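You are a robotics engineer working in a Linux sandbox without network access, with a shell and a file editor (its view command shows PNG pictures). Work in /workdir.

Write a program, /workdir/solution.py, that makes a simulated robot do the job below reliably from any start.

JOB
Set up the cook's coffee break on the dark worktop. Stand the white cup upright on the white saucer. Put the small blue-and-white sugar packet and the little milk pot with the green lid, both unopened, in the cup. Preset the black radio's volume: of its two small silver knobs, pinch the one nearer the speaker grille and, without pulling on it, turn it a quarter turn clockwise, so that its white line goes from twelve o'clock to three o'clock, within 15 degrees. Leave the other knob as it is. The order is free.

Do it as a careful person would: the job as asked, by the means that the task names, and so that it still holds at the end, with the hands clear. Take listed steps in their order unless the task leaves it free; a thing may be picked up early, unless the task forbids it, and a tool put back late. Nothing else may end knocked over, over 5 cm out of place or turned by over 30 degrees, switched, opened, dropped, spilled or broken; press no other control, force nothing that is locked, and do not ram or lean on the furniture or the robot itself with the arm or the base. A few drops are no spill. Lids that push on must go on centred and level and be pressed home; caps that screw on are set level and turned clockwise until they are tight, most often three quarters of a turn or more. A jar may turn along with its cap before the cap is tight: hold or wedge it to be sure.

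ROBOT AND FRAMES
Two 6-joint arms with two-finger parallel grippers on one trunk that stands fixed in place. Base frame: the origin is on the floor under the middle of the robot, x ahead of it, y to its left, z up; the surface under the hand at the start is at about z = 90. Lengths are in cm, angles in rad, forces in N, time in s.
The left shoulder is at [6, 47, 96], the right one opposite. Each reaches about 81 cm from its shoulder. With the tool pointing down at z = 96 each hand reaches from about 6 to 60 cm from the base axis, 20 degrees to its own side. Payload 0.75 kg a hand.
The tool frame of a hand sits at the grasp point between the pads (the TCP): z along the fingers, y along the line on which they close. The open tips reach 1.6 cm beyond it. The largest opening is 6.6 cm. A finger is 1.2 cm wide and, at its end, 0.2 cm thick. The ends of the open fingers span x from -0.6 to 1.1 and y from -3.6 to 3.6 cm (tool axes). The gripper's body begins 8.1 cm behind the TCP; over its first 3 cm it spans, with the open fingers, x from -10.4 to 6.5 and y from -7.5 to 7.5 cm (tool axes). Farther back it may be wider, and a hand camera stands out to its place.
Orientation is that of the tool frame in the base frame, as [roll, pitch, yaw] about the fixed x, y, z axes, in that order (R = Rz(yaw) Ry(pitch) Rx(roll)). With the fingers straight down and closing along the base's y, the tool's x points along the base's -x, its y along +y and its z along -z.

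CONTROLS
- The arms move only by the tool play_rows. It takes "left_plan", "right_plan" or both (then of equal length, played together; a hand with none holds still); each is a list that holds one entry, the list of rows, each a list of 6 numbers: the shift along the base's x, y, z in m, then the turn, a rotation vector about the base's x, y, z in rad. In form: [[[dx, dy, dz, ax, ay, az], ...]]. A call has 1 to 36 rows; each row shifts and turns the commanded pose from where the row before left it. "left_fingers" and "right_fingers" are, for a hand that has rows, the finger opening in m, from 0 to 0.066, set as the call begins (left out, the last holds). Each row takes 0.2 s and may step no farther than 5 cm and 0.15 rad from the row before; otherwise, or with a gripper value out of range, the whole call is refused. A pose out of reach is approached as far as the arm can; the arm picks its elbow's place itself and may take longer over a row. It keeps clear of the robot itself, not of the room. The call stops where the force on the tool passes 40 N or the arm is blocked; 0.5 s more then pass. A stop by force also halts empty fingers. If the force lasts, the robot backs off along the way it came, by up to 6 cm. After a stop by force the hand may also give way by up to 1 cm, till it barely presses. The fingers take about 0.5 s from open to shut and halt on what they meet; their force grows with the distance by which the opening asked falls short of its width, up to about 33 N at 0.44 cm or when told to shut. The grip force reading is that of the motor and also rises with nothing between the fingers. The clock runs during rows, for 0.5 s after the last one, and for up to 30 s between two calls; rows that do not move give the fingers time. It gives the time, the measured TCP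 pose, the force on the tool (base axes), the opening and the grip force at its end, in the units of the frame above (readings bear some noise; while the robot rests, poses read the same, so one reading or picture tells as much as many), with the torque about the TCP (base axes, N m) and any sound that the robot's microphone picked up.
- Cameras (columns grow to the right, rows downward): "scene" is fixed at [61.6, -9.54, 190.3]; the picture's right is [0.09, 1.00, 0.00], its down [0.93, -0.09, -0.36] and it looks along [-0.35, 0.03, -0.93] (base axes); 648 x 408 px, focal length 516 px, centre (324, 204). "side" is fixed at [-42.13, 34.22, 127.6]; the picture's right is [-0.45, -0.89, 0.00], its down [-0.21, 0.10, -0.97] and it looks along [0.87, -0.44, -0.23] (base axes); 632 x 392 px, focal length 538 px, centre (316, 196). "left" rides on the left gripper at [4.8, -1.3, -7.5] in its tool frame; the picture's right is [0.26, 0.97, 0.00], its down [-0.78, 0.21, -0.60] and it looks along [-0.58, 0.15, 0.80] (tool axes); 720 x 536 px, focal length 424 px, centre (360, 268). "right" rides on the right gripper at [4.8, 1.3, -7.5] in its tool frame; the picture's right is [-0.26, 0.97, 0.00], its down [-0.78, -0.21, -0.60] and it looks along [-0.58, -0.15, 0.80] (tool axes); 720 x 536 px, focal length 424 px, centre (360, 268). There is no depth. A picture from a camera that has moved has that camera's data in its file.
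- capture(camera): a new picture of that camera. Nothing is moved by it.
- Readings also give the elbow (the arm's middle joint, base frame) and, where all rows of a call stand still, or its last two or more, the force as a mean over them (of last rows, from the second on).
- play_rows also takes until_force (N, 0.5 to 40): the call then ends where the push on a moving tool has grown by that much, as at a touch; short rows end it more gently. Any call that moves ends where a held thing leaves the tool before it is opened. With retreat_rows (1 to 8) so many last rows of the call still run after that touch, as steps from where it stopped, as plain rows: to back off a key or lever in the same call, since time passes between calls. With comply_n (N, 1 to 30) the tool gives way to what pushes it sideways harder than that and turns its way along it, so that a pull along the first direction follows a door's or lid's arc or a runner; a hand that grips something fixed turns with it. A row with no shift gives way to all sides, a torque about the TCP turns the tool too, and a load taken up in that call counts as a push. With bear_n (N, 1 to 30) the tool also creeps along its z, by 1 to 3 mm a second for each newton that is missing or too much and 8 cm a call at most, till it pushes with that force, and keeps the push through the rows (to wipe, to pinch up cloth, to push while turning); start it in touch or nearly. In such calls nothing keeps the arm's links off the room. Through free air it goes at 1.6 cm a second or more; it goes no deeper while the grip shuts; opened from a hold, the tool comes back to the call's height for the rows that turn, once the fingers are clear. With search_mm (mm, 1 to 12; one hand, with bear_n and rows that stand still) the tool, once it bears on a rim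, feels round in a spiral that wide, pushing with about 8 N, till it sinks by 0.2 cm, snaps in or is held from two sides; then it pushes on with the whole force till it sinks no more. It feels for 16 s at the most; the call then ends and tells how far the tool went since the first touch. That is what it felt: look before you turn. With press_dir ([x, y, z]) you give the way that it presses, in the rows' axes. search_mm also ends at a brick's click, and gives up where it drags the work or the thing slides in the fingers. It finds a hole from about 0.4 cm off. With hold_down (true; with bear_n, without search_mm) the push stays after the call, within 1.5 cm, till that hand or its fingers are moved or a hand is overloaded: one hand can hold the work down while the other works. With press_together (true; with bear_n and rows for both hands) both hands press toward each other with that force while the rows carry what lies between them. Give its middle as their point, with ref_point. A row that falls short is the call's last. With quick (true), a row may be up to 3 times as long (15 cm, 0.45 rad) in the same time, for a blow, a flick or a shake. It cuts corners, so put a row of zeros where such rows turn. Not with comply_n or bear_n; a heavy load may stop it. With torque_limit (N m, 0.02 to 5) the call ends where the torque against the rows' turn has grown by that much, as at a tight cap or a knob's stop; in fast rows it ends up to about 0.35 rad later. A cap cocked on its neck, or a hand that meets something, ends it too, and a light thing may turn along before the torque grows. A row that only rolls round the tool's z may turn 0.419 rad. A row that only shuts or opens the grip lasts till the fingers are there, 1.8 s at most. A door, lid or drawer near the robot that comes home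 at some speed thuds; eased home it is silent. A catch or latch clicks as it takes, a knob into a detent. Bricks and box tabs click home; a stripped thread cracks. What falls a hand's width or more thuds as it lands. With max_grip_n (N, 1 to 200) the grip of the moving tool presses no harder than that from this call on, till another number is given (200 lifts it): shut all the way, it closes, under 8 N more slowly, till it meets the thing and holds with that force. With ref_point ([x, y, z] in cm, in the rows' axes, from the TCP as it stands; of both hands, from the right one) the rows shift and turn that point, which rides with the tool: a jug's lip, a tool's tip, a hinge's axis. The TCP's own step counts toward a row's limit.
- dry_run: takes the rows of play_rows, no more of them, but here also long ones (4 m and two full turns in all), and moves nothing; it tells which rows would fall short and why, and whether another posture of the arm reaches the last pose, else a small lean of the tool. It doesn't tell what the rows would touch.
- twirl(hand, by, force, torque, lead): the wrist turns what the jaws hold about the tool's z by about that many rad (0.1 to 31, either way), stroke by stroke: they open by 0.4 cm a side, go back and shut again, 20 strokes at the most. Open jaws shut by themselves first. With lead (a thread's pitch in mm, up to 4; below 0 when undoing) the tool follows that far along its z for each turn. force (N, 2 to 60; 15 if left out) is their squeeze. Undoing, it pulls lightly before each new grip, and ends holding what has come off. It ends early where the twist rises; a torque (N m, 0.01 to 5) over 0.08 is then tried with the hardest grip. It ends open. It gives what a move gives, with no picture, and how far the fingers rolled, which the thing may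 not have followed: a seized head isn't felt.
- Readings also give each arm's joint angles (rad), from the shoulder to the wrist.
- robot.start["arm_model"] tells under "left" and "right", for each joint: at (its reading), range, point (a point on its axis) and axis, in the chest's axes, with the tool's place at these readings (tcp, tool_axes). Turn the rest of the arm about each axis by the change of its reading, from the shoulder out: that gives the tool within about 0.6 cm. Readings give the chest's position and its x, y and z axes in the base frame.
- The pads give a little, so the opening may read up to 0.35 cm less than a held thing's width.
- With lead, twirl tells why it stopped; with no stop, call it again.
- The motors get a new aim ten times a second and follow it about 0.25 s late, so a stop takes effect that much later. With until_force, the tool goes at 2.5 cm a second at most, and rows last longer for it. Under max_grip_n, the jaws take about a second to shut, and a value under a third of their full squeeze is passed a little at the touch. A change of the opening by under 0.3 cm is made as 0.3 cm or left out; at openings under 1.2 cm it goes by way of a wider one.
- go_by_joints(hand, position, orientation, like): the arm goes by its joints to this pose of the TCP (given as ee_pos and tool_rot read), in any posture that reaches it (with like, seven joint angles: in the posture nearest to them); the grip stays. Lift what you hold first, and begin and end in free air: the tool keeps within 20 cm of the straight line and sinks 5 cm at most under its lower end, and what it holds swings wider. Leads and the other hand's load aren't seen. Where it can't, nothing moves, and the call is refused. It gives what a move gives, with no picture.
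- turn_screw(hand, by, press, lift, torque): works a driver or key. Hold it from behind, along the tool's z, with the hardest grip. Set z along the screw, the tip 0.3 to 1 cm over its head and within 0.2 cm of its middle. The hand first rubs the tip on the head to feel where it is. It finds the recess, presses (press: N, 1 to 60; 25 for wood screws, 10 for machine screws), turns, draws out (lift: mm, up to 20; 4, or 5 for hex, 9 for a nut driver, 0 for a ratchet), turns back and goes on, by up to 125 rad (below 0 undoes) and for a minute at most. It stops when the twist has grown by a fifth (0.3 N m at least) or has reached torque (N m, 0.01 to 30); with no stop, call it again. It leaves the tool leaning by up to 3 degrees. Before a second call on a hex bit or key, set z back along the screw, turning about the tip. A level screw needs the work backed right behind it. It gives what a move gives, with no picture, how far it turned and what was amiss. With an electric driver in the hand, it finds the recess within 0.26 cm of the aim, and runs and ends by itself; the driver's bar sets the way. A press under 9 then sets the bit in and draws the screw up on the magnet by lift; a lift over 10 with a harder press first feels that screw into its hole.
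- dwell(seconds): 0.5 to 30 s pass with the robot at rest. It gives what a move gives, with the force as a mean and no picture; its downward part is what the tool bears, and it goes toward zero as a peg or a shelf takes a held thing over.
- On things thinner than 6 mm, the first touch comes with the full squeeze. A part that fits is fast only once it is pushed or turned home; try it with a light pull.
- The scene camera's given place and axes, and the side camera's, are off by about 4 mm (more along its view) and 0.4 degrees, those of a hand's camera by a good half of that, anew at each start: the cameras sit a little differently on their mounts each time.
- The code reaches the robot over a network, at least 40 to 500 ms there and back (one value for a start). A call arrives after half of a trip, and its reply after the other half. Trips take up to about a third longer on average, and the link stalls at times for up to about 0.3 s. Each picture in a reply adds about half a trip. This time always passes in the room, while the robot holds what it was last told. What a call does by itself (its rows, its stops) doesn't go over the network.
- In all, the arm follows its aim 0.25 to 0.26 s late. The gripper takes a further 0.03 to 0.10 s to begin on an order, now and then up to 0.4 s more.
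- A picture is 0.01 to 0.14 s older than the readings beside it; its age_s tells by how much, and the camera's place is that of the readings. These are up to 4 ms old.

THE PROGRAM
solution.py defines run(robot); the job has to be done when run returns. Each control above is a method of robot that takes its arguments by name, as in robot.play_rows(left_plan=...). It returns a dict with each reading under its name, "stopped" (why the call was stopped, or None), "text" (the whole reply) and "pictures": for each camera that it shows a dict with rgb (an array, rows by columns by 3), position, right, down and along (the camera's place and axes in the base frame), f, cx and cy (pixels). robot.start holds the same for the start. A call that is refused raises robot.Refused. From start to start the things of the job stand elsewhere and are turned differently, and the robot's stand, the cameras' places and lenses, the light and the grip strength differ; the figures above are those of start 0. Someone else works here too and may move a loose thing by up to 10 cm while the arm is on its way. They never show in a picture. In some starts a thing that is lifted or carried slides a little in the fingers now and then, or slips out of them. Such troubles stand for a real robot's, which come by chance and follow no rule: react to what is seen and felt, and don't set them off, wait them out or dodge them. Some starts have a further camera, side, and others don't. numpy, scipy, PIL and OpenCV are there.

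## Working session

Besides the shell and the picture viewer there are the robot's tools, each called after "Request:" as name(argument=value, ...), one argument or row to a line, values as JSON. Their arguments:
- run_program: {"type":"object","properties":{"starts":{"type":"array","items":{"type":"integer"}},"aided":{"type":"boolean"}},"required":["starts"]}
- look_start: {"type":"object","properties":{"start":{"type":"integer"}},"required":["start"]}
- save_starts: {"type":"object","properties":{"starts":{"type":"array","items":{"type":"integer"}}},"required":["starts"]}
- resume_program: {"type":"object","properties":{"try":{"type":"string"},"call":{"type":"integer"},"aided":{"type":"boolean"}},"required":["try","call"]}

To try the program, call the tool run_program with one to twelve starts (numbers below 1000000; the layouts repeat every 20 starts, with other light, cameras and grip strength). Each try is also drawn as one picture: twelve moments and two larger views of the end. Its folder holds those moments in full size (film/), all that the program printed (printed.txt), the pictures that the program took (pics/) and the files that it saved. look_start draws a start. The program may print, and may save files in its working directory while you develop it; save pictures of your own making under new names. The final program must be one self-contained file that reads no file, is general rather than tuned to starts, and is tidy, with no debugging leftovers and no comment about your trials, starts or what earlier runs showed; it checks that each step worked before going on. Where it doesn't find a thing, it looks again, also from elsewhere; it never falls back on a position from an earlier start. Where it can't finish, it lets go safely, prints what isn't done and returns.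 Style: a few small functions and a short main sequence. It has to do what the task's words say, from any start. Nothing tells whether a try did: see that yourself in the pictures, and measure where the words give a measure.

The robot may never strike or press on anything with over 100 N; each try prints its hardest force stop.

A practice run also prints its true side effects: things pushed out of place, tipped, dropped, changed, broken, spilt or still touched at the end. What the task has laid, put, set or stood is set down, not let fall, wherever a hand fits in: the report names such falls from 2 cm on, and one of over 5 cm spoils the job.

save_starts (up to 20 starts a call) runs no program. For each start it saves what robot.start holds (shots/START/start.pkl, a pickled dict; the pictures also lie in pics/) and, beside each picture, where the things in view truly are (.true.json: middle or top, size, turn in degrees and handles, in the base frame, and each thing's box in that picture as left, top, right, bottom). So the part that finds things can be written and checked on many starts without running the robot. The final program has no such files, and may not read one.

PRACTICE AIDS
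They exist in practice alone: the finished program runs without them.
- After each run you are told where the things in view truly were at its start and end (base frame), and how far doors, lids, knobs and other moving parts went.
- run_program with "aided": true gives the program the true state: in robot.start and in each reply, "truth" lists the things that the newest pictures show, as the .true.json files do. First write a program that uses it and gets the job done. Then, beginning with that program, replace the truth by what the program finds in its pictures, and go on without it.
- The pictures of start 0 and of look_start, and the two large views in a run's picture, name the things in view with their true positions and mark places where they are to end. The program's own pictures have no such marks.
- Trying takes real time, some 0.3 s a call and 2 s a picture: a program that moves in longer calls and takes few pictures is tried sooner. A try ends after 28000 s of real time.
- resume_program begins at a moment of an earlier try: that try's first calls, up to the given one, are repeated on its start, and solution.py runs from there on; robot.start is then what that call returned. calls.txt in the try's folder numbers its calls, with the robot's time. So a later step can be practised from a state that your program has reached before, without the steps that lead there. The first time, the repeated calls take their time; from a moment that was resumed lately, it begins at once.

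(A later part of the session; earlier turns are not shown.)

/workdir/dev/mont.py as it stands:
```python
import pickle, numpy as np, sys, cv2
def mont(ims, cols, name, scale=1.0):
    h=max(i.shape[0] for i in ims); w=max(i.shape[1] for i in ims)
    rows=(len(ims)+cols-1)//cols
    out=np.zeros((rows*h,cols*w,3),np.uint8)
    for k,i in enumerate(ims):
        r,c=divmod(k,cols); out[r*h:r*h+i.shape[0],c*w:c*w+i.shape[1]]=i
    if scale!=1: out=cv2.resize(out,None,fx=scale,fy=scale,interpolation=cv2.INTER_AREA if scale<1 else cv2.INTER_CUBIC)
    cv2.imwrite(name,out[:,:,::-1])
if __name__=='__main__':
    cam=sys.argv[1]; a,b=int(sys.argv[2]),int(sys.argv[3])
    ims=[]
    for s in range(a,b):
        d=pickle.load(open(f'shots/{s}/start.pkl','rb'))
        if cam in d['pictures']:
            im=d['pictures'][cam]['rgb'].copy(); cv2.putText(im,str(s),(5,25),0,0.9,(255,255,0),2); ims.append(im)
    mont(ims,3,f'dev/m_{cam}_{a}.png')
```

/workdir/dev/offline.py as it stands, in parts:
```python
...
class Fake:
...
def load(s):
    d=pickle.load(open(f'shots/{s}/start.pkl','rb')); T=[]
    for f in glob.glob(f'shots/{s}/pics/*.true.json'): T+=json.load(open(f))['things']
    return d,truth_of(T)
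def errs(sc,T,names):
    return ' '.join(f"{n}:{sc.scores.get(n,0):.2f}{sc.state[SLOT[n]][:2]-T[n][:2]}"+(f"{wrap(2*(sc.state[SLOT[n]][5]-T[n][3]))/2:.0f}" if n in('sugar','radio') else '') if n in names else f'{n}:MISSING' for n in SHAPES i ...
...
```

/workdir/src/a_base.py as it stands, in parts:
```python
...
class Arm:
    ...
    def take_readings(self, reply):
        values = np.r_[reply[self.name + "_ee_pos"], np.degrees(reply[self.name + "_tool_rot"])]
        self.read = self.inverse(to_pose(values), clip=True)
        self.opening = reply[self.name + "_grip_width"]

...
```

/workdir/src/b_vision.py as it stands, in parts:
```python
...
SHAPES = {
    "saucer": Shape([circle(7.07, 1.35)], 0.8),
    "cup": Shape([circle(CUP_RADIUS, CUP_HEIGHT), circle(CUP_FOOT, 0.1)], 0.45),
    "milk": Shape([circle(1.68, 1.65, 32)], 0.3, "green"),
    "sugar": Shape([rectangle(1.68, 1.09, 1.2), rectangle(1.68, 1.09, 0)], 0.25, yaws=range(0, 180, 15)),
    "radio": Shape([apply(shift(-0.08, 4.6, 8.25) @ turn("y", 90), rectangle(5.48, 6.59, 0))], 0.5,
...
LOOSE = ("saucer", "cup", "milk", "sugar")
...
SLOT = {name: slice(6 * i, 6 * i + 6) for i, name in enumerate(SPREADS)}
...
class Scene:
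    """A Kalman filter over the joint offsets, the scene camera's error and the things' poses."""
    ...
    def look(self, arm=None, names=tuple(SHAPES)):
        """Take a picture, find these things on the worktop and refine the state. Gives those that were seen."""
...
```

```bash
cd /workdir; ls . src dev
cat > dev/off2.py <<'E'
import sys; sys.path.insert(0,'dev')
from offline import *
_,cal=pickle.load(open('dev/cal.pkl','rb'))
for s in(1,14):
    d,T=load(s); _,L=pickle.load(open(f'runs/006_start{s}/log.pkl','rb')); f=Fake(d); sc=Scene(f); sc.look(None,LOOSE)
    print([ (a.mount[:3,3]).round(2) for a in sc.arms])
    for i,(r,c) in enumerate(zip(L,[c for c in cal if c[0]==s])):
        if i%16>7: continue
        arm=sc.arms[r['cam']=='right']; arm.take_readings(r['last']); f.pics.update(r['pictures']); t=time.time()
        seen=sc.look(arm)
        print(s,r['cam'][0],f'{time.time()-t:.1f}s',arm.offset.round(1),' '.join(f'{n[:3]}:{sc.scores[n]:.2f}' for n in sc.scores))
    print(errs(sc,T,set(SHAPES)),sc.state[SLOT['radio']])
E
python3 dev/off2.py
```

```text
.:
dev
pics
runs
shots
solution.py
src
start0

dev:
a.png
b.png
cal.pkl
calib.py
chk.py
errs.py
exp_base.py
fing.py
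fric.py
kin.py
m_scene_0.png
m_scene_9.png
m_side_0.png
mont.py
offline.py
summ.py

src:
a_base.py
b_vision.py
[array([ 4.93, -1.33, -7.75]), array([ 4.64,  1.18, -7.67])]
1 r 0.8s [ 1.4 -0.6  0.3 -0.9 -3.  -0.5] sau:0.96 cup:0.80 mil:0.97 sug:0.96 rad:0.87
1 r 0.1s [ 0.6  0.3 -0.2 -0.7 -3.6 -1.4] sau:0.95 cup:0.96 mil:0.97 sug:0.97 rad:0.93
1 r 0.1s [-0.1  0.2 -0.  -0.6 -3.7 -2. ] sau:0.97 mil:0.97 sug:0.96 rad:0.93
1 r 0.1s [-0.1  0.2 -0.  -0.7 -3.8 -2.1] cup:0.88 mil:0.97 sug:0.96 rad:0.96
1 r 0.1s [ 0.   0.  -0.  -0.8 -3.6 -2. ] sau:0.95 cup:0.95 mil:0.97 sug:0.97 rad:0.96
1 r 0.1s [ 0.1 -0.1  0.1 -0.7 -3.5 -2. ] sau:0.96 mil:0.97 sug:0.96 rad:0.95
1 r 0.1s [ 0.1 -0.1  0.1 -0.8 -3.5 -2.1] sau:0.96 mil:0.97 sug:0.97
1 r 0.1s [ 0.1 -0.1  0.1 -0.8 -3.6 -2.1] sau:0.95 cup:0.95 mil:0.97 sug:0.96 rad:0.96
1 l 0.1s [ 1.4  0.4 -0.8 -1.1  0.7  5.1] sau:0.96 cup:0.95 sug:0.96 rad:0.82
1 l 0.1s [ 0.8 -0.1 -0.2 -0.2  0.7  3.6] sau:0.92 cup:0.93 mil:0.97 sug:0.96 rad:0.95
1 l 0.1s [ 0.7 -0.  -0.1 -0.2  0.4  3.7] sau:0.92 cup:0.92 mil:0.97 sug:0.95 rad:0.96
1 l 0.1s [ 0.9  0.  -0.3 -0.2  0.4  3.8] sau:0.96 cup:0.92 mil:0.97 sug:0.95 rad:0.95
1 l 0.1s [ 1.   0.  -0.2 -0.2  0.3  4. ] sau:0.95 cup:0.95 mil:0.97 sug:0.95
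1 l 0.1s [ 0.9  0.  -0.2 -0.3  0.3  4. ] sau:0.96 cup:0.96 mil:0.97 sug:0.96
1 l 0.1s [ 1.   0.2 -0.3 -0.3  0.3  4. ] sau:0.95 cup:0.93 mil:0.97 sug:0.94 rad:0.96
1 l 0.1s [ 1.   0.2 -0.4 -0.3  0.4  4.1] sau:0.94 cup:0.92 mil:0.97 sug:0.94 rad:0.96
saucer:0.94[1.04 0.44] cup:0.92[0.61 0.33] milk:0.97[0.65 0.55] sugar:0.94[0.74 1.28]-88 radio:0.96[0.77 0.68]1 [55.67  0.68 89.99  0.05 -0.07  0.77]
[array([ 4.65, -1.21, -7.48]), array([ 4.87,  1.31, -7.67])]
14 r 0.9s [-0.4 -0.8  0.   4.1 -0.8 -0.4] sau:0.94 cup:0.82 mil:0.97 sug:0.93 rad:0.82
14 r 0.1s [-0.6  0.  -0.5  4.  -1.3 -0.4] sau:0.94 cup:0.95 mil:0.97 sug:0.94 rad:0.95
14 r 0.4s [-1.1  0.2 -0.4  4.1 -1.4 -1.2] sau:0.96 cup:0.90 mil:0.96 sug:0.79 rad:0.86
14 r 0.1s [-1.1 -0.5  0.1  3.9 -1.6 -1.3] cup:0.95 mil:0.97 sug:0.95 rad:0.94
14 r 0.1s [-1.  -0.5  0.3  3.8 -1.5 -1.2] cup:0.92 mil:0.96 sug:0.87 rad:0.78
14 r 0.1s [-1.  -0.4  0.3  3.8 -1.4 -1.3] cup:0.91 mil:0.96 sug:0.92 rad:0.93
14 r 0.1s [-1.  -0.6  0.3  3.6 -1.5 -1.1] cup:0.87 mil:0.97 sug:0.85 rad:0.96
14 r 0.1s [-0.9 -0.6  0.4  3.7 -1.5 -1.1] sau:0.93 cup:0.95 mil:0.97 sug:0.86 rad:0.95
14 l 0.1s [ 0.7  0.3 -0.5 -0.4  1.   2.6] sau:0.92 cup:0.96 mil:0.94 sug:0.92
14 l 0.2s [ 0.9  0.3 -0.1 -0.6  0.8  2.7] sau:0.95 cup:0.85 mil:0.84 rad:0.96
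14 l 0.2s [ 0.9  0.5 -0.3 -0.6  1.1  2.7] sau:0.93 cup:0.77 mil:0.91 rad:0.96
14 l 0.1s [ 0.8  0.6 -0.4 -0.7  1.3  2.8] cup:0.95 mil:0.97 sug:0.89 rad:0.96
14 l 0.1s [ 0.8  0.4 -0.3 -0.5  1.3  2.8] cup:0.95 mil:0.94 sug:0.92 rad:0.96
14 l 0.2s [ 0.7  0.5 -0.3 -0.6  1.1  2.7] cup:0.89 mil:0.97 rad:0.96
14 l 0.3s [ 0.9  0.4 -0.3 -0.6  1.1  2.6] sau:0.92 cup:0.96 mil:0.93 rad:0.95
14 l 0.2s [ 0.7  0.6 -0.4 -0.7  1.   2.4] cup:0.89 mil:0.97 rad:0.93
saucer:0.00[0.23 0.31] cup:0.89[0.19 0.17] milk:0.97[0.22 0.21] sugar:0.00[0.11 0.98]-89 radio:0.93[0.16 0.22]-0 [55.06  5.22 89.99 -0.1  -0.08 -0.11]
```

```bash
cd /workdir && ls -R . | head -100 && cat src/a_base.py
```

```text
.:
dev
pics
runs
shots
solution.py
src
start0

./dev:
a.png
b.png
cal.pkl
calib.py
chk.py
errs.py
exp_base.py
fing.py
fric.py
kin.py
m_scene_0.png
m_scene_9.png
m_side_0.png
mont.py
off2.py
offline.py
summ.py

./pics:

./runs:
002_start0
003_start0
004_start1
005_start1
006_start1
006_start14
007_start18
007_start4

./runs/002_start0:
calls.txt
film
film.png
pics
printed.txt
solution.py

./runs/002_start0/film:
00_0s.png
01_0s.png
02_0s.png
03_0s.png
04_0s.png
05_0s.png
06_4s.png
07_4s.png
08_4s.png
09_4s.png
10_4s.png
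11_4s.png

./runs/002_start0/pics:
000_left.json
000_left.png
000_right.json
000_right.png
000_scene.json
000_scene.png
000_side.json
000_side.png
005_left.json
005_left.png

./runs/003_start0:
calls.txt
film
film.png
log.pkl
pics
printed.txt
solution.py

./runs/003_start0/film:
00_0s.png
01_5s.png
02_10s.png
03_16s.png
04_21s.png
05_28s.png
06_28s.png
07_34s.png
08_40s.png
09_45s.png
10_51s.png
11_55s.png

./runs/003_start0/pics:
000_left.json
"""Set up the coffee break: sugar and milk into the cup, cup onto the saucer, volume knob to three o'clock.

Lengths are in cm and angles in degrees. A pose is a 4x4 matrix in the base frame; most helpers
also take stacks of poses. Every picture refines both where the things stand and how far the
arms' joints are from their readings, and all moves are planned in that corrected frame.
"""
import cv2
import numpy as np
from numpy.linalg import inv, norm
from scipy.spatial.transform import Rotation


class Trouble(Exception):
    """A step did not work as planned."""


# ---------------------------------------------------------------- geometry

def shift(x=0.0, y=0.0, z=0.0):
    offset = np.stack(np.broadcast_arrays(x, y, z), -1)
    pose = np.tile(np.eye(4), offset.shape[:-1] + (1, 1))
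    pose[..., :3, 3] = offset
    return pose


def turn(axis, angle):
    i, j = {"x": (1, 2), "y": (2, 0), "z": (0, 1)}[axis]
    pose = np.tile(np.eye(4), np.shape(angle) + (1, 1))
    pose[..., i, i] = pose[..., j, j] = np.cos(np.radians(angle))
    pose[..., j, i] = np.sin(np.radians(angle))
    pose[..., i, j] = -pose[..., j, i]
    return pose


def to_pose(values):
    """The pose for x, y, z, roll, pitch, yaw."""
    x, y, z, roll, pitch, yaw = np.moveaxis(values, -1, 0)
    return shift(x, y, z) @ turn("z", yaw) @ turn("y", pitch) @ turn("x", roll)


def to_values(pose):
    return np.r_[pose[:3, 3], Rotation.from_matrix(pose[:3, :3]).as_euler("xyz", degrees=True)]


def apply(pose, points):
    return points @ np.swapaxes(pose[..., :3, :3], -1, -2) + pose[..., None, :3, 3]


def between(start, end):
    """The shift (cm) and the rotation vector (rad) that lead from one pose to another."""
    rotation = end[..., :3, :3] @ np.swapaxes(start[..., :3, :3], -1, -2)
    return end[..., :3, 3] - start[..., :3, 3], Rotation.from_matrix(rotation).as_rotvec()


def angle_of(y, x):
    return np.degrees(np.arctan2(y, x))


def wrap(angle):
    return (angle + 180) % 360 - 180


def grid(*axes):
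    """All combinations of the given values, one flat array for each axis."""
    return [values.ravel() for values in np.meshgrid(*axes, indexing="ij")]


def lattice(xs, ys, zs):
    return np.stack(grid(xs, ys, zs), -1).astype(float)


def circle(radius, z, count=48):
    angles = np.arange(count) * 2 * np.pi / count
    return np.c_[radius * np.cos(angles), radius * np.sin(angles), np.full(count, z)]


def eased(steps):
    """Fractions of a way, up to 1, that start and end slowly; no step is over 1 / steps."""
    count = int(np.ceil(1.5 * steps)) + 1
    t = np.arange(1, count + 1) / count
    return t * t * (3 - 2 * t)


# ---------------------------------------------------------------- arms

WIDE_OPEN = 6.6
DOWN = turn("y", 180)                                   # fingers down, closing along y
JOINT_PLAY = np.array([0.2, 1.0, 0.65, 0.25, 0.3, 0.22])  # how far friction lets each joint trail
JOINT_SAG = np.array([0.031, 0.017])                    # shoulder and elbow, per cm of lever

# Sections of a finger, from its tip back: tool z, span in x, inner and outer face beyond the gap.
FINGER = [(1.6, -0.19, 0.78, 0.0, 0.23), (-1.4, -1.26, 1.33, 0.29, 1.73),
          (-4.6, -2.6, 2.9, 0.5, 2.6), (-6.5, -2.9, 3.1, 0.5, 2.7)]


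def finger_corners(side, opening, sections=FINGER):
    return np.array([[x, side * (opening / 2 + y), z] for z, x0, x1, inner, outer in sections
                     for x in (x0, x1) for y in (inner, outer)])


class Arm:
    """One arm: its kinematics, and moves that allow for the offsets, sag and play of its joints."""

    def __init__(self, robot, name):
        self.robot, self.name = robot, name
        model = robot.start["arm_model"][name]
        chain = np.array([model["point"][i] for i in (1, 3, 5)] + [model["tcp"]])
        self.shoulder = chain[0] + robot.start["chest position"]
        self.upper, self.fore, self.hand = norm(np.diff(chain, axis=0), axis=1)
        self.offset = np.zeros(6)       # true joint angles less their readings
        self.mount = None               # the hand camera's true pose in the tool frame
        self.take_readings(robot.start)
        self.aim = self.forward(self.read)
        self.trim = self.sag(self.read)

    def take_readings(self, reply):
        values = np.r_[reply[self.name + "_ee_pos"], np.degrees(reply[self.name + "_tool_rot"])]
        self.read = self.inverse(to_pose(values), clip=True)
        self.opening = reply[self.name + "_grip_width"]

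    @property
    def joints(self):
        return self.read + self.offset

    @property
    def pose(self):
        return self.forward(self.joints)

    def links(self, joints):
        """The poses of the elbow, the wrist and the tool."""
        q = np.moveaxis(joints, -1, 0)
        elbow = shift(*self.shoulder) @ turn("z", q[0]) @ turn("y", q[1]) @ shift(z=self.upper)
        wrist = elbow @ turn("y", q[2]) @ shift(x=self.fore)
        flange = wrist @ turn("x", q[3]) @ turn("y", q[4]) @ turn("x", q[5])
        return elbow, wrist, flange @ shift(x=self.hand) @ turn("y", 90)

    def forward(self, joints):
        return self.links(joints)[2]

    def inverse(self, pose, clip=False):
        """Joint angles for a tool pose; out of reach they are nan, or those of the stretched arm."""
        x, y, z = np.moveaxis(pose[..., :3, 3] - self.hand * pose[..., :3, 2] - self.shoulder, -1, 0)
        span, a, b = np.sqrt(x * x + y * y + z * z), self.upper, self.fore
        span = np.where(span < a + b, span, a + b if clip else np.nan)
        arccos = lambda value: np.degrees(np.arccos(np.clip(value, -1, 1)))
        waist = angle_of(y, x)
        shoulder = angle_of(np.hypot(x, y), z) - arccos((a * a + span ** 2 - b * b) / (2 * a * span))
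        elbow = 90 - arccos((a * a + b * b - span ** 2) / (2 * a * b))
        m = turn("y", -shoulder - elbow) @ turn("z", -waist) @ pose @ turn("y", -90)
        return np.stack([waist, shoulder, elbow, angle_of(m[..., 1, 0], -m[..., 2, 0]),
                         arccos(m[..., 0, 0]), angle_of(m[..., 0, 1], m[..., 0, 2])], -1)

    def sag(self, joints):
        elbow, _, tool = self.links(joints)
        sag = np.zeros(np.shape(joints))
        sag[..., 1] = JOINT_SAG[0] * norm(tool[..., :2, 3] - self.shoulder[:2], axis=-1)
        sag[..., 2] = JOINT_SAG[1] * norm(tool[..., :2, 3] - elbow[..., :2, 3], axis=-1)
        return sag

    def play(self, rows, **options):
        """Play rows; raises Trouble where the robot ends the call early."""
        reply = self.robot.play_rows(**{self.name + "_plan": [np.asarray(rows).tolist()]}, **options)
        self.take_readings(reply)
        if reply["stopped"] or "out of reach" in reply["text"]:
            self.aim, self.trim = self.forward(self.read), np.zeros(6)
            raise Trouble(f"the {self.name} arm stopped: {reply['stopped'] or 'out of reach'}")

    def follow(self, path, touching=False):
        """Go through true joint angles, leading each joint by what it will trail."""
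        if np.isnan(path).any():
            raise Trouble(f"the way is out of the {self.name} arm's reach")
        wanted = path - self.offset
        heading = np.clip(np.diff(wanted, axis=0, prepend=[self.read]) / 0.02, -1, 1)
        aims = self.forward(wanted + JOINT_PLAY * heading - self.sag(wanted) + self.trim)
        shifts, turns = between(np.concatenate([[self.aim], aims[:-1]]), aims)
        parts = 1 + np.maximum(norm(shifts, axis=1) / 4.5, norm(turns, axis=1) / 0.14).astype(int)
        rows = np.repeat(np.c_[shifts / 100, turns] / parts[:, None], parts, axis=0)
        self.aim = aims[-1]
        for first in range(0, len(rows), 36):
            self.play(rows[first:first + 36])
        if not touching:
            self.trim += 0.7 * np.abs(heading[-1]) * np.clip(wanted[-1] - self.read, -1, 1)

    def glide(self, goal, step=1.0, touching=False):
        """Move the tool in a straight line."""
        start = self.pose
        way, rotation = between(start, goal)
        t = eased(max(norm(way) / step, norm(rotation) / 0.08))[:, None]
        poses = shift(*(start[:3, 3] + t * way).T)
        poses[:, :3, :3] = Rotation.from_rotvec(t * rotation).as_matrix() @ start[:3, :3]
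        self.follow(self.inverse(poses), touching)

    def miss(self, goal):
        return norm(self.pose[:3, 3] - goal[:3, 3])

    def settle(self, goal, within=0.12):
        """Glide to a pose in free air and take out what is left of the error."""
        for _ in range(4):
            self.glide(goal)
            if self.miss(goal) < within:
                return

    def grip(self, opening, force=200):
        self.play(np.zeros((2, 6)), max_grip_n=force, **{self.name + "_fingers": min(opening, WIDE_OPEN) / 100})
        self.play(np.zeros((1, 6)))
```

```bash
cd /workdir && cat src/b_vision.py
```

```text
# ---------------------------------------------------------------- the things

TOP = 90.0                              # height of the worktop
CUP_RADIUS, CUP_FOOT, CUP_HEIGHT = 4.0, 2.82, 6.7
KNOB = shift(-1.6, -5.2, 5.6)           # the volume knob's face; x points into the radio
OTHER_KNOB = shift(-1.6, -9.9, 5.6)


def rectangle(half_x, half_y, z):
    """Sixteen points round a level rectangle, corners included."""
    edge = np.array([-1, -0.5, 0, 0.5])
    unit = np.r_[np.c_[edge, -np.ones(4)], np.c_[np.ones(4), edge]]
    return np.c_[np.r_[unit, -unit] * [half_x, half_y], np.full(16, z)]


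class Shape:
    """How a convex thing looks: rims that bound its outline, and the channel in which it stands out.

    `margin` is how far to either side of a rim the search samples that channel."""

    def __init__(self, rims, margin, channel="light", yaws=(0,)):
        self.rims, self.margin, self.channel, self.yaws = np.array(rims), margin, channel, yaws
        self.points = self.rims.reshape(-1, 3)
        self.middle = self.rims[0].mean(0, keepdims=True)
        rim = self.rims[0]
        along = np.roll(rim, -1, 0) - np.roll(rim, 1, 0)
        outward = np.cross(along, np.cross(rim - self.middle, along))
        self.outward = outward / norm(outward, axis=1, keepdims=True)


# A thing's frame lies on the worktop under its middle; the cup's handle points along x.
# The radio's lies under the middle of its front, and what shows of it is the grille.
SHAPES = {
    "saucer": Shape([circle(7.07, 1.35)], 0.8),
    "cup": Shape([circle(CUP_RADIUS, CUP_HEIGHT), circle(CUP_FOOT, 0.1)], 0.45),
    "milk": Shape([circle(1.68, 1.65, 32)], 0.3, "green"),
    "sugar": Shape([rectangle(1.68, 1.09, 1.2), rectangle(1.68, 1.09, 0)], 0.25, yaws=range(0, 180, 15)),
    "radio": Shape([apply(shift(-0.08, 4.6, 8.25) @ turn("y", 90), rectangle(5.48, 6.59, 0))], 0.5,
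                   yaws=range(-30, 31, 10)),
}
LOOSE = ("saucer", "cup", "milk", "sugar")


# ---------------------------------------------------------------- pictures

class View:
    """One picture, split into the channels that the things are found in."""

    def __init__(self, picture, arm=None):
        red, green, blue = cv2.split(cv2.GaussianBlur(picture["rgb"].astype(np.float32), (0, 0), 0.8))
        light = (red + green + blue) / 3
        self.channels = {"light": light, "blue": (blue - red) / (blue + red + 20),
                         "green": 400 * np.maximum(green - np.maximum(red, blue) - 0.04 * light, 0) / (light + 40)}
        self.focal, self.centre = picture["f"], np.array([picture["cx"], picture["cy"]])
        self.stated = np.eye(4)
        self.stated[:3] = np.c_[picture["right"], picture["down"], picture["along"], picture["position"]]
        self.arm = arm
        self.hidden = np.zeros(light.shape, np.uint8)

    def project(self, camera, points):
        local = apply(inv(camera), points)
        depth = np.where(local[..., 2:] > 0.5, local[..., 2:], np.nan)
        return self.centre + self.focal * local[..., :2] / depth

    def sample(self, channel, pixels, mask=None):
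        """The channel at these pixels; nan outside the picture and under the mask."""
        image = self.channels[channel] if mask is None else np.where(mask, np.nan, self.channels[channel])
        flat = np.nan_to_num(pixels, nan=-9).reshape(-1, 2) - 0.5
        rows = np.resize(flat, (len(flat) // 1024 + 1, 1024, 2)).astype(np.float32)
        values = cv2.remap(image, rows, None, cv2.INTER_LINEAR, borderValue=np.nan)
        return values.ravel()[:len(flat)].reshape(pixels.shape[:-1])

    def cover(self, pixels, grow):
        """A mask of the convex hull of these pixels, grown by so many."""
        mask = np.zeros_like(self.hidden)
        pixels = pixels[np.isfinite(pixels).all(1)]
        if len(pixels):
            hull = cv2.convexHull(np.clip(pixels, -9000, 9000).astype(np.int32))
            cv2.fillConvexPoly(mask, hull, 1)
            cv2.polylines(mask, [hull], True, 1, 2 * grow + 1)
        return mask


def outline(points, pixels, count):
    """Points spread along the outline of a convex body, and the outward normals in the picture."""
    shown = np.isfinite(pixels).all(1)
    points, pixels = points[shown], pixels[shown]
    first = cv2.convexHull(pixels.astype(np.float32), returnPoints=False)[:, 0]
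    second = np.roll(first, -1)
    sides = pixels[second] - pixels[first]
    lengths = norm(sides, axis=1)
    where = np.interp((np.arange(count) + 0.5) / count * lengths.sum(), np.r_[0, lengths.cumsum()],
                      np.arange(len(lengths) + 1))
    k, part = where.astype(int), (where % 1)[:, None]
    normals = np.c_[sides[k, 1], -sides[k, 0]] / lengths[k, None]
    return points[first[k]] * (1 - part) + points[second[k]] * part, normals


def find_mount(view, arm):
    """The hand camera's true pose in the tool frame, from where the dark fingertips show."""
    mount = inv(arm.forward(arm.read)) @ view.stated
    for span, step, gap in ((0.8, 0.1, 5), (0.16, 0.02, 1.5)):
        steps = np.arange(-span, span + step / 2, step)
        mounts, score = shift(*grid(steps, steps, steps)) @ mount, 0
        for side in (-1, 1):
            corners = finger_corners(side, arm.opening, FINGER[:2])
            points, normals = outline(corners, view.project(mount, corners), 90)
            near_tip = points[:, 2] > -1
            pixels, across = view.project(mounts, points[near_tip]), gap * normals[near_tip]
            ratio = (view.sample("light", pixels + across) + 12) / (view.sample("light", pixels - across) + 12)
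            score = score + np.nansum(np.tanh(np.log(ratio) / 0.4), axis=1)
        mount = mounts[score.argmax()]
    return mount


# ---------------------------------------------------------------- what is known of the scene

STANDING = np.array([3, 3, 0.03, 0.2, 0.2, 20])         # spread of a thing newly found on the worktop
SPREADS = {"left": [1.3, 1.3, 1.3, 2.5, 2.5, 3], "right": [1.3, 1.3, 1.3, 2.5, 2.5, 3],
           "scene": [0.4, 0.4, 0.6, 0.4, 0.4, 0.4], **{name: STANDING for name in SHAPES}}
SLOT = {name: slice(6 * i, 6 * i + 6) for i, name in enumerate(SPREADS)}
JOINT_DRIFT = 0.07                                      # change of a joint's offset between pictures


class Scene:
    """A Kalman filter over the joint offsets, the scene camera's error and the things' poses."""

    def __init__(self, robot):
        self.robot = robot
        self.arms = [Arm(robot, "left"), Arm(robot, "right")]
        self.state = np.zeros(6 * len(SLOT))
        self.cov = np.diag(np.concatenate(list(SPREADS.values())) ** 2)
        self.standing = set()           # the things known to stand free on the worktop
        for arm in self.arms:
            arm.mount = find_mount(self.capture(arm), arm)

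    def pose(self, name):
        return to_pose(self.state[SLOT[name]])

    def put(self, name, pose, spread=STANDING):
        """Start a thing's estimate afresh."""
        slot = SLOT[name]
        self.state[slot] = to_values(pose)
        self.cov[slot, :] = self.cov[:, slot] = 0
        self.cov[slot, slot] = np.diag(np.square(spread))

    def capture(self, arm=None):
        name = arm.name if arm else "scene"
        view = View(self.robot.capture(camera=name)["pictures"][name], arm)
        if arm and arm.mount is not None:
            self.cov[SLOT[name], SLOT[name]] += np.eye(6) * JOINT_DRIFT ** 2
            for side in (-1, 1):
                view.hidden |= view.cover(view.project(arm.mount, finger_corners(side, arm.opening)), 5)
        return view

    def camera(self, view, state=None):
        state = self.state if state is None else state
        if view.arm:
            return view.arm.forward(view.arm.read + state[..., SLOT[view.arm.name]]) @ view.arm.mount
        return view.stated @ to_pose(state[..., SLOT["scene"]])

    def pixels(self, view, pose, points):
        return view.project(self.camera(view), apply(pose, points))

    def slopes(self, view, name, points):
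        """Where points of a thing show, and how that changes with the state."""
        states = self.state + np.r_[np.zeros((1, len(self.state))), 1e-4 * np.eye(len(self.state))]
        pixels = view.project(self.camera(view, states), apply(to_pose(states[:, SLOT[name]]), points))
        return pixels[0], np.moveaxis(pixels[1:] - pixels[0], 0, -1) / 1e-4

    def scale(self, view, pose):
        """Pixels to the cm at a pose."""
        return view.focal / norm(pose[:3, 3] - self.camera(view)[:3, 3])

    def match(self, view, shape, poses, mask):
        """For each pose: the share of the visible outline that is there, and the share that is visible."""
        every = slice(None, None, len(shape.outward) // 16)
        rims, across = shape.rims[:, every], shape.margin * shape.outward[every]
        inner, outer = (view.sample(shape.channel, self.pixels(view, poses, points.reshape(-1, 3)), mask)
                        for points in (rims - across, rims + across))
        contrast = ((inner - outer) / (inner + outer + 20)).reshape(len(poses), len(rims), -1)
        contrast = np.fmax.reduce(contrast, axis=1)
        visible = np.isfinite(contrast).sum(1)
        return np.nansum(np.tanh(np.maximum(contrast, 0) / 0.18), axis=1) / (visible + 0.5), visible / 16

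    def search(self, view, name, mask, near=None, radius=0):
        """The pose on the worktop at which the thing's outline fits the picture, or None."""
        shape = SHAPES[name]
        step = 0.8 * shape.margin
        if near is None:
            xs, ys, yaws = np.arange(22, 68, step), np.arange(-58, 58, step), shape.yaws
        else:
            steps = np.arange(-radius, radius + step, step)
            xs, ys, yaws = near[0, 3] + steps, near[1, 3] + steps, shape.yaws
        x, y = grid(xs, ys)
        best, found = 0.66, None
        places = shift(x, y, TOP)
        if near is None or radius > 3:
            places = places[np.isfinite(view.sample("light", self.pixels(view, places, shape.middle), mask))[:, 0]]
        for yaw in yaws if len(places) else ():
            poses = places @ turn("z", yaw)
            score, visible = self.match(view, shape, poses, mask)
            score[visible < (0.3 if near is not None and radius <= 3 else 0.6)] = 0
            if score.max() > best:
                best, found = score.max(), poses[score.argmax()]
        return found, best

    def edges(self, view, name, mask, reach):
        """Outline points of a thing, their normals, and the pixels at which the edge really lies."""
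        shape, pose = SHAPES[name], self.pose(name)
        points, normals = outline(shape.points, self.pixels(view, pose, shape.points), 60)
        pixels = self.pixels(view, pose, points)
        reach = max(3, reach * self.scale(view, pose))
        steps = np.arange(-reach - 1, reach + 1.1, 0.5)
        line = view.sample(shape.channel, pixels[:, None] + steps[:, None] * normals[:, None], mask)
        fall = line[:, :-4] - line[:, 4:]
        clear = np.isfinite(fall).all(1)
        fall = np.nan_to_num(fall)
        peaks = (fall[:, 1:-1] >= np.maximum(fall[:, :-2], fall[:, 2:])) & (fall[:, 1:-1] > 10)
        peaks &= fall[:, 1:-1] > 0.4 * fall.max(1, keepdims=True)
        outermost = peaks.shape[1] - peaks[:, ::-1].argmax(1)
        before, at, after = (fall[np.arange(len(fall)), outermost + k] for k in (-1, 0, 1))
        offset = steps[2 + outermost] + 0.25 * (before - after) / (before - 2 * at + after - 1e-6)
        good = clear & peaks.any(1)
        return points[good], normals[good], (pixels + offset[:, None] * normals)[good]

    def correct(self, view, marks, prior, noise):
        """One round of the filter's update; marks are what `edges` gives, by thing. Gives the new covariance."""
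        errors, slopes, owners = [], [], []
        for name, (points, normals, seen) in marks.items():
            pixels, slope = self.slopes(view, name, points)
            errors.append(((seen - pixels) * normals).sum(1))
            slopes.append(np.einsum("ni,nij->nj", normals, slope))
            owners += [name] * len(points)
        slopes, owners = np.concatenate(slopes), np.array(owners)
        errors = np.concatenate(errors) + slopes @ (self.state - prior)
        shared = slopes @ self.cov @ slopes.T + 0.2 * (owners[:, None] == owners)
        left_over = np.zeros(len(errors))
        for _ in range(4):
            gain = np.linalg.solve(shared + np.diag(noise ** 2 + 2 * left_over ** 2), slopes @ self.cov).T
            left_over = errors - slopes @ gain @ errors
        self.state = prior + gain @ errors
        return self.cov - gain @ slopes @ self.cov

    def has_moved(self, view, name, pose):
        middle = SHAPES[name].middle
        pixels, slope = self.slopes(view, name, middle)
        error = (self.pixels(view, pose, middle) - pixels)[0]
        spread = slope[0] @ self.cov @ slope[0].T + np.eye(2) * (0.25 * self.scale(view, pose)) ** 2
        return not error @ inv(spread) @ error < 14

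    def look(self, arm=None, names=tuple(SHAPES)):
        """Take a picture, find these things on the worktop and refine the state. Gives those that were seen."""
        view, found, covers = self.capture(arm), {}, {}
        self.scores = {}
        for name in names:
            mask = view.hidden | sum(covers.values())
            near = self.pose(name) if name in self.standing else None
            pose, score = self.search(view, name, mask, near, 1.5) if near is not None else (None, 0)
            if pose is None or score < 0.8:
                other, better = self.search(view, name, mask, near if arm else None, 13)
                if better > score:
                    pose, score = other, better
            if pose is None:
                continue
            self.scores[name] = score
            found[name] = pose
            covers[name] = view.cover(self.pixels(view, pose, SHAPES[name].points), 3)
            if near is None or self.has_moved(view, name, pose):
                self.put(name, pose)
                self.standing.add(name)
        if found:
            self.refine(view, found, covers)
        return set(found)

    def refine(self, view, found, covers):
        """Pull the things' middles to where they were found, then fit their outlines."""
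        prior, marks = self.state.copy(), {}
        for name, pose in found.items():
            middle = SHAPES[name].middle.repeat(2, axis=0)
            marks[name] = middle, np.eye(2), self.pixels(view, pose, middle)
        self.correct(view, marks, prior, 2.0)
        for reach in (0.6, 0.4, 0.25, 0.2):
            for name in found:
                mask = view.hidden | sum(cover for other, cover in covers.items() if other != name)
                marks[name] = self.edges(view, name, mask, reach)
            cov = self.correct(view, marks, prior, 0.9)
        self.cov = (cov + cov.T) / 2
        self.marks = marks
        for arm in self.arms:
            arm.offset = self.state[SLOT[arm.name]].copy()
```

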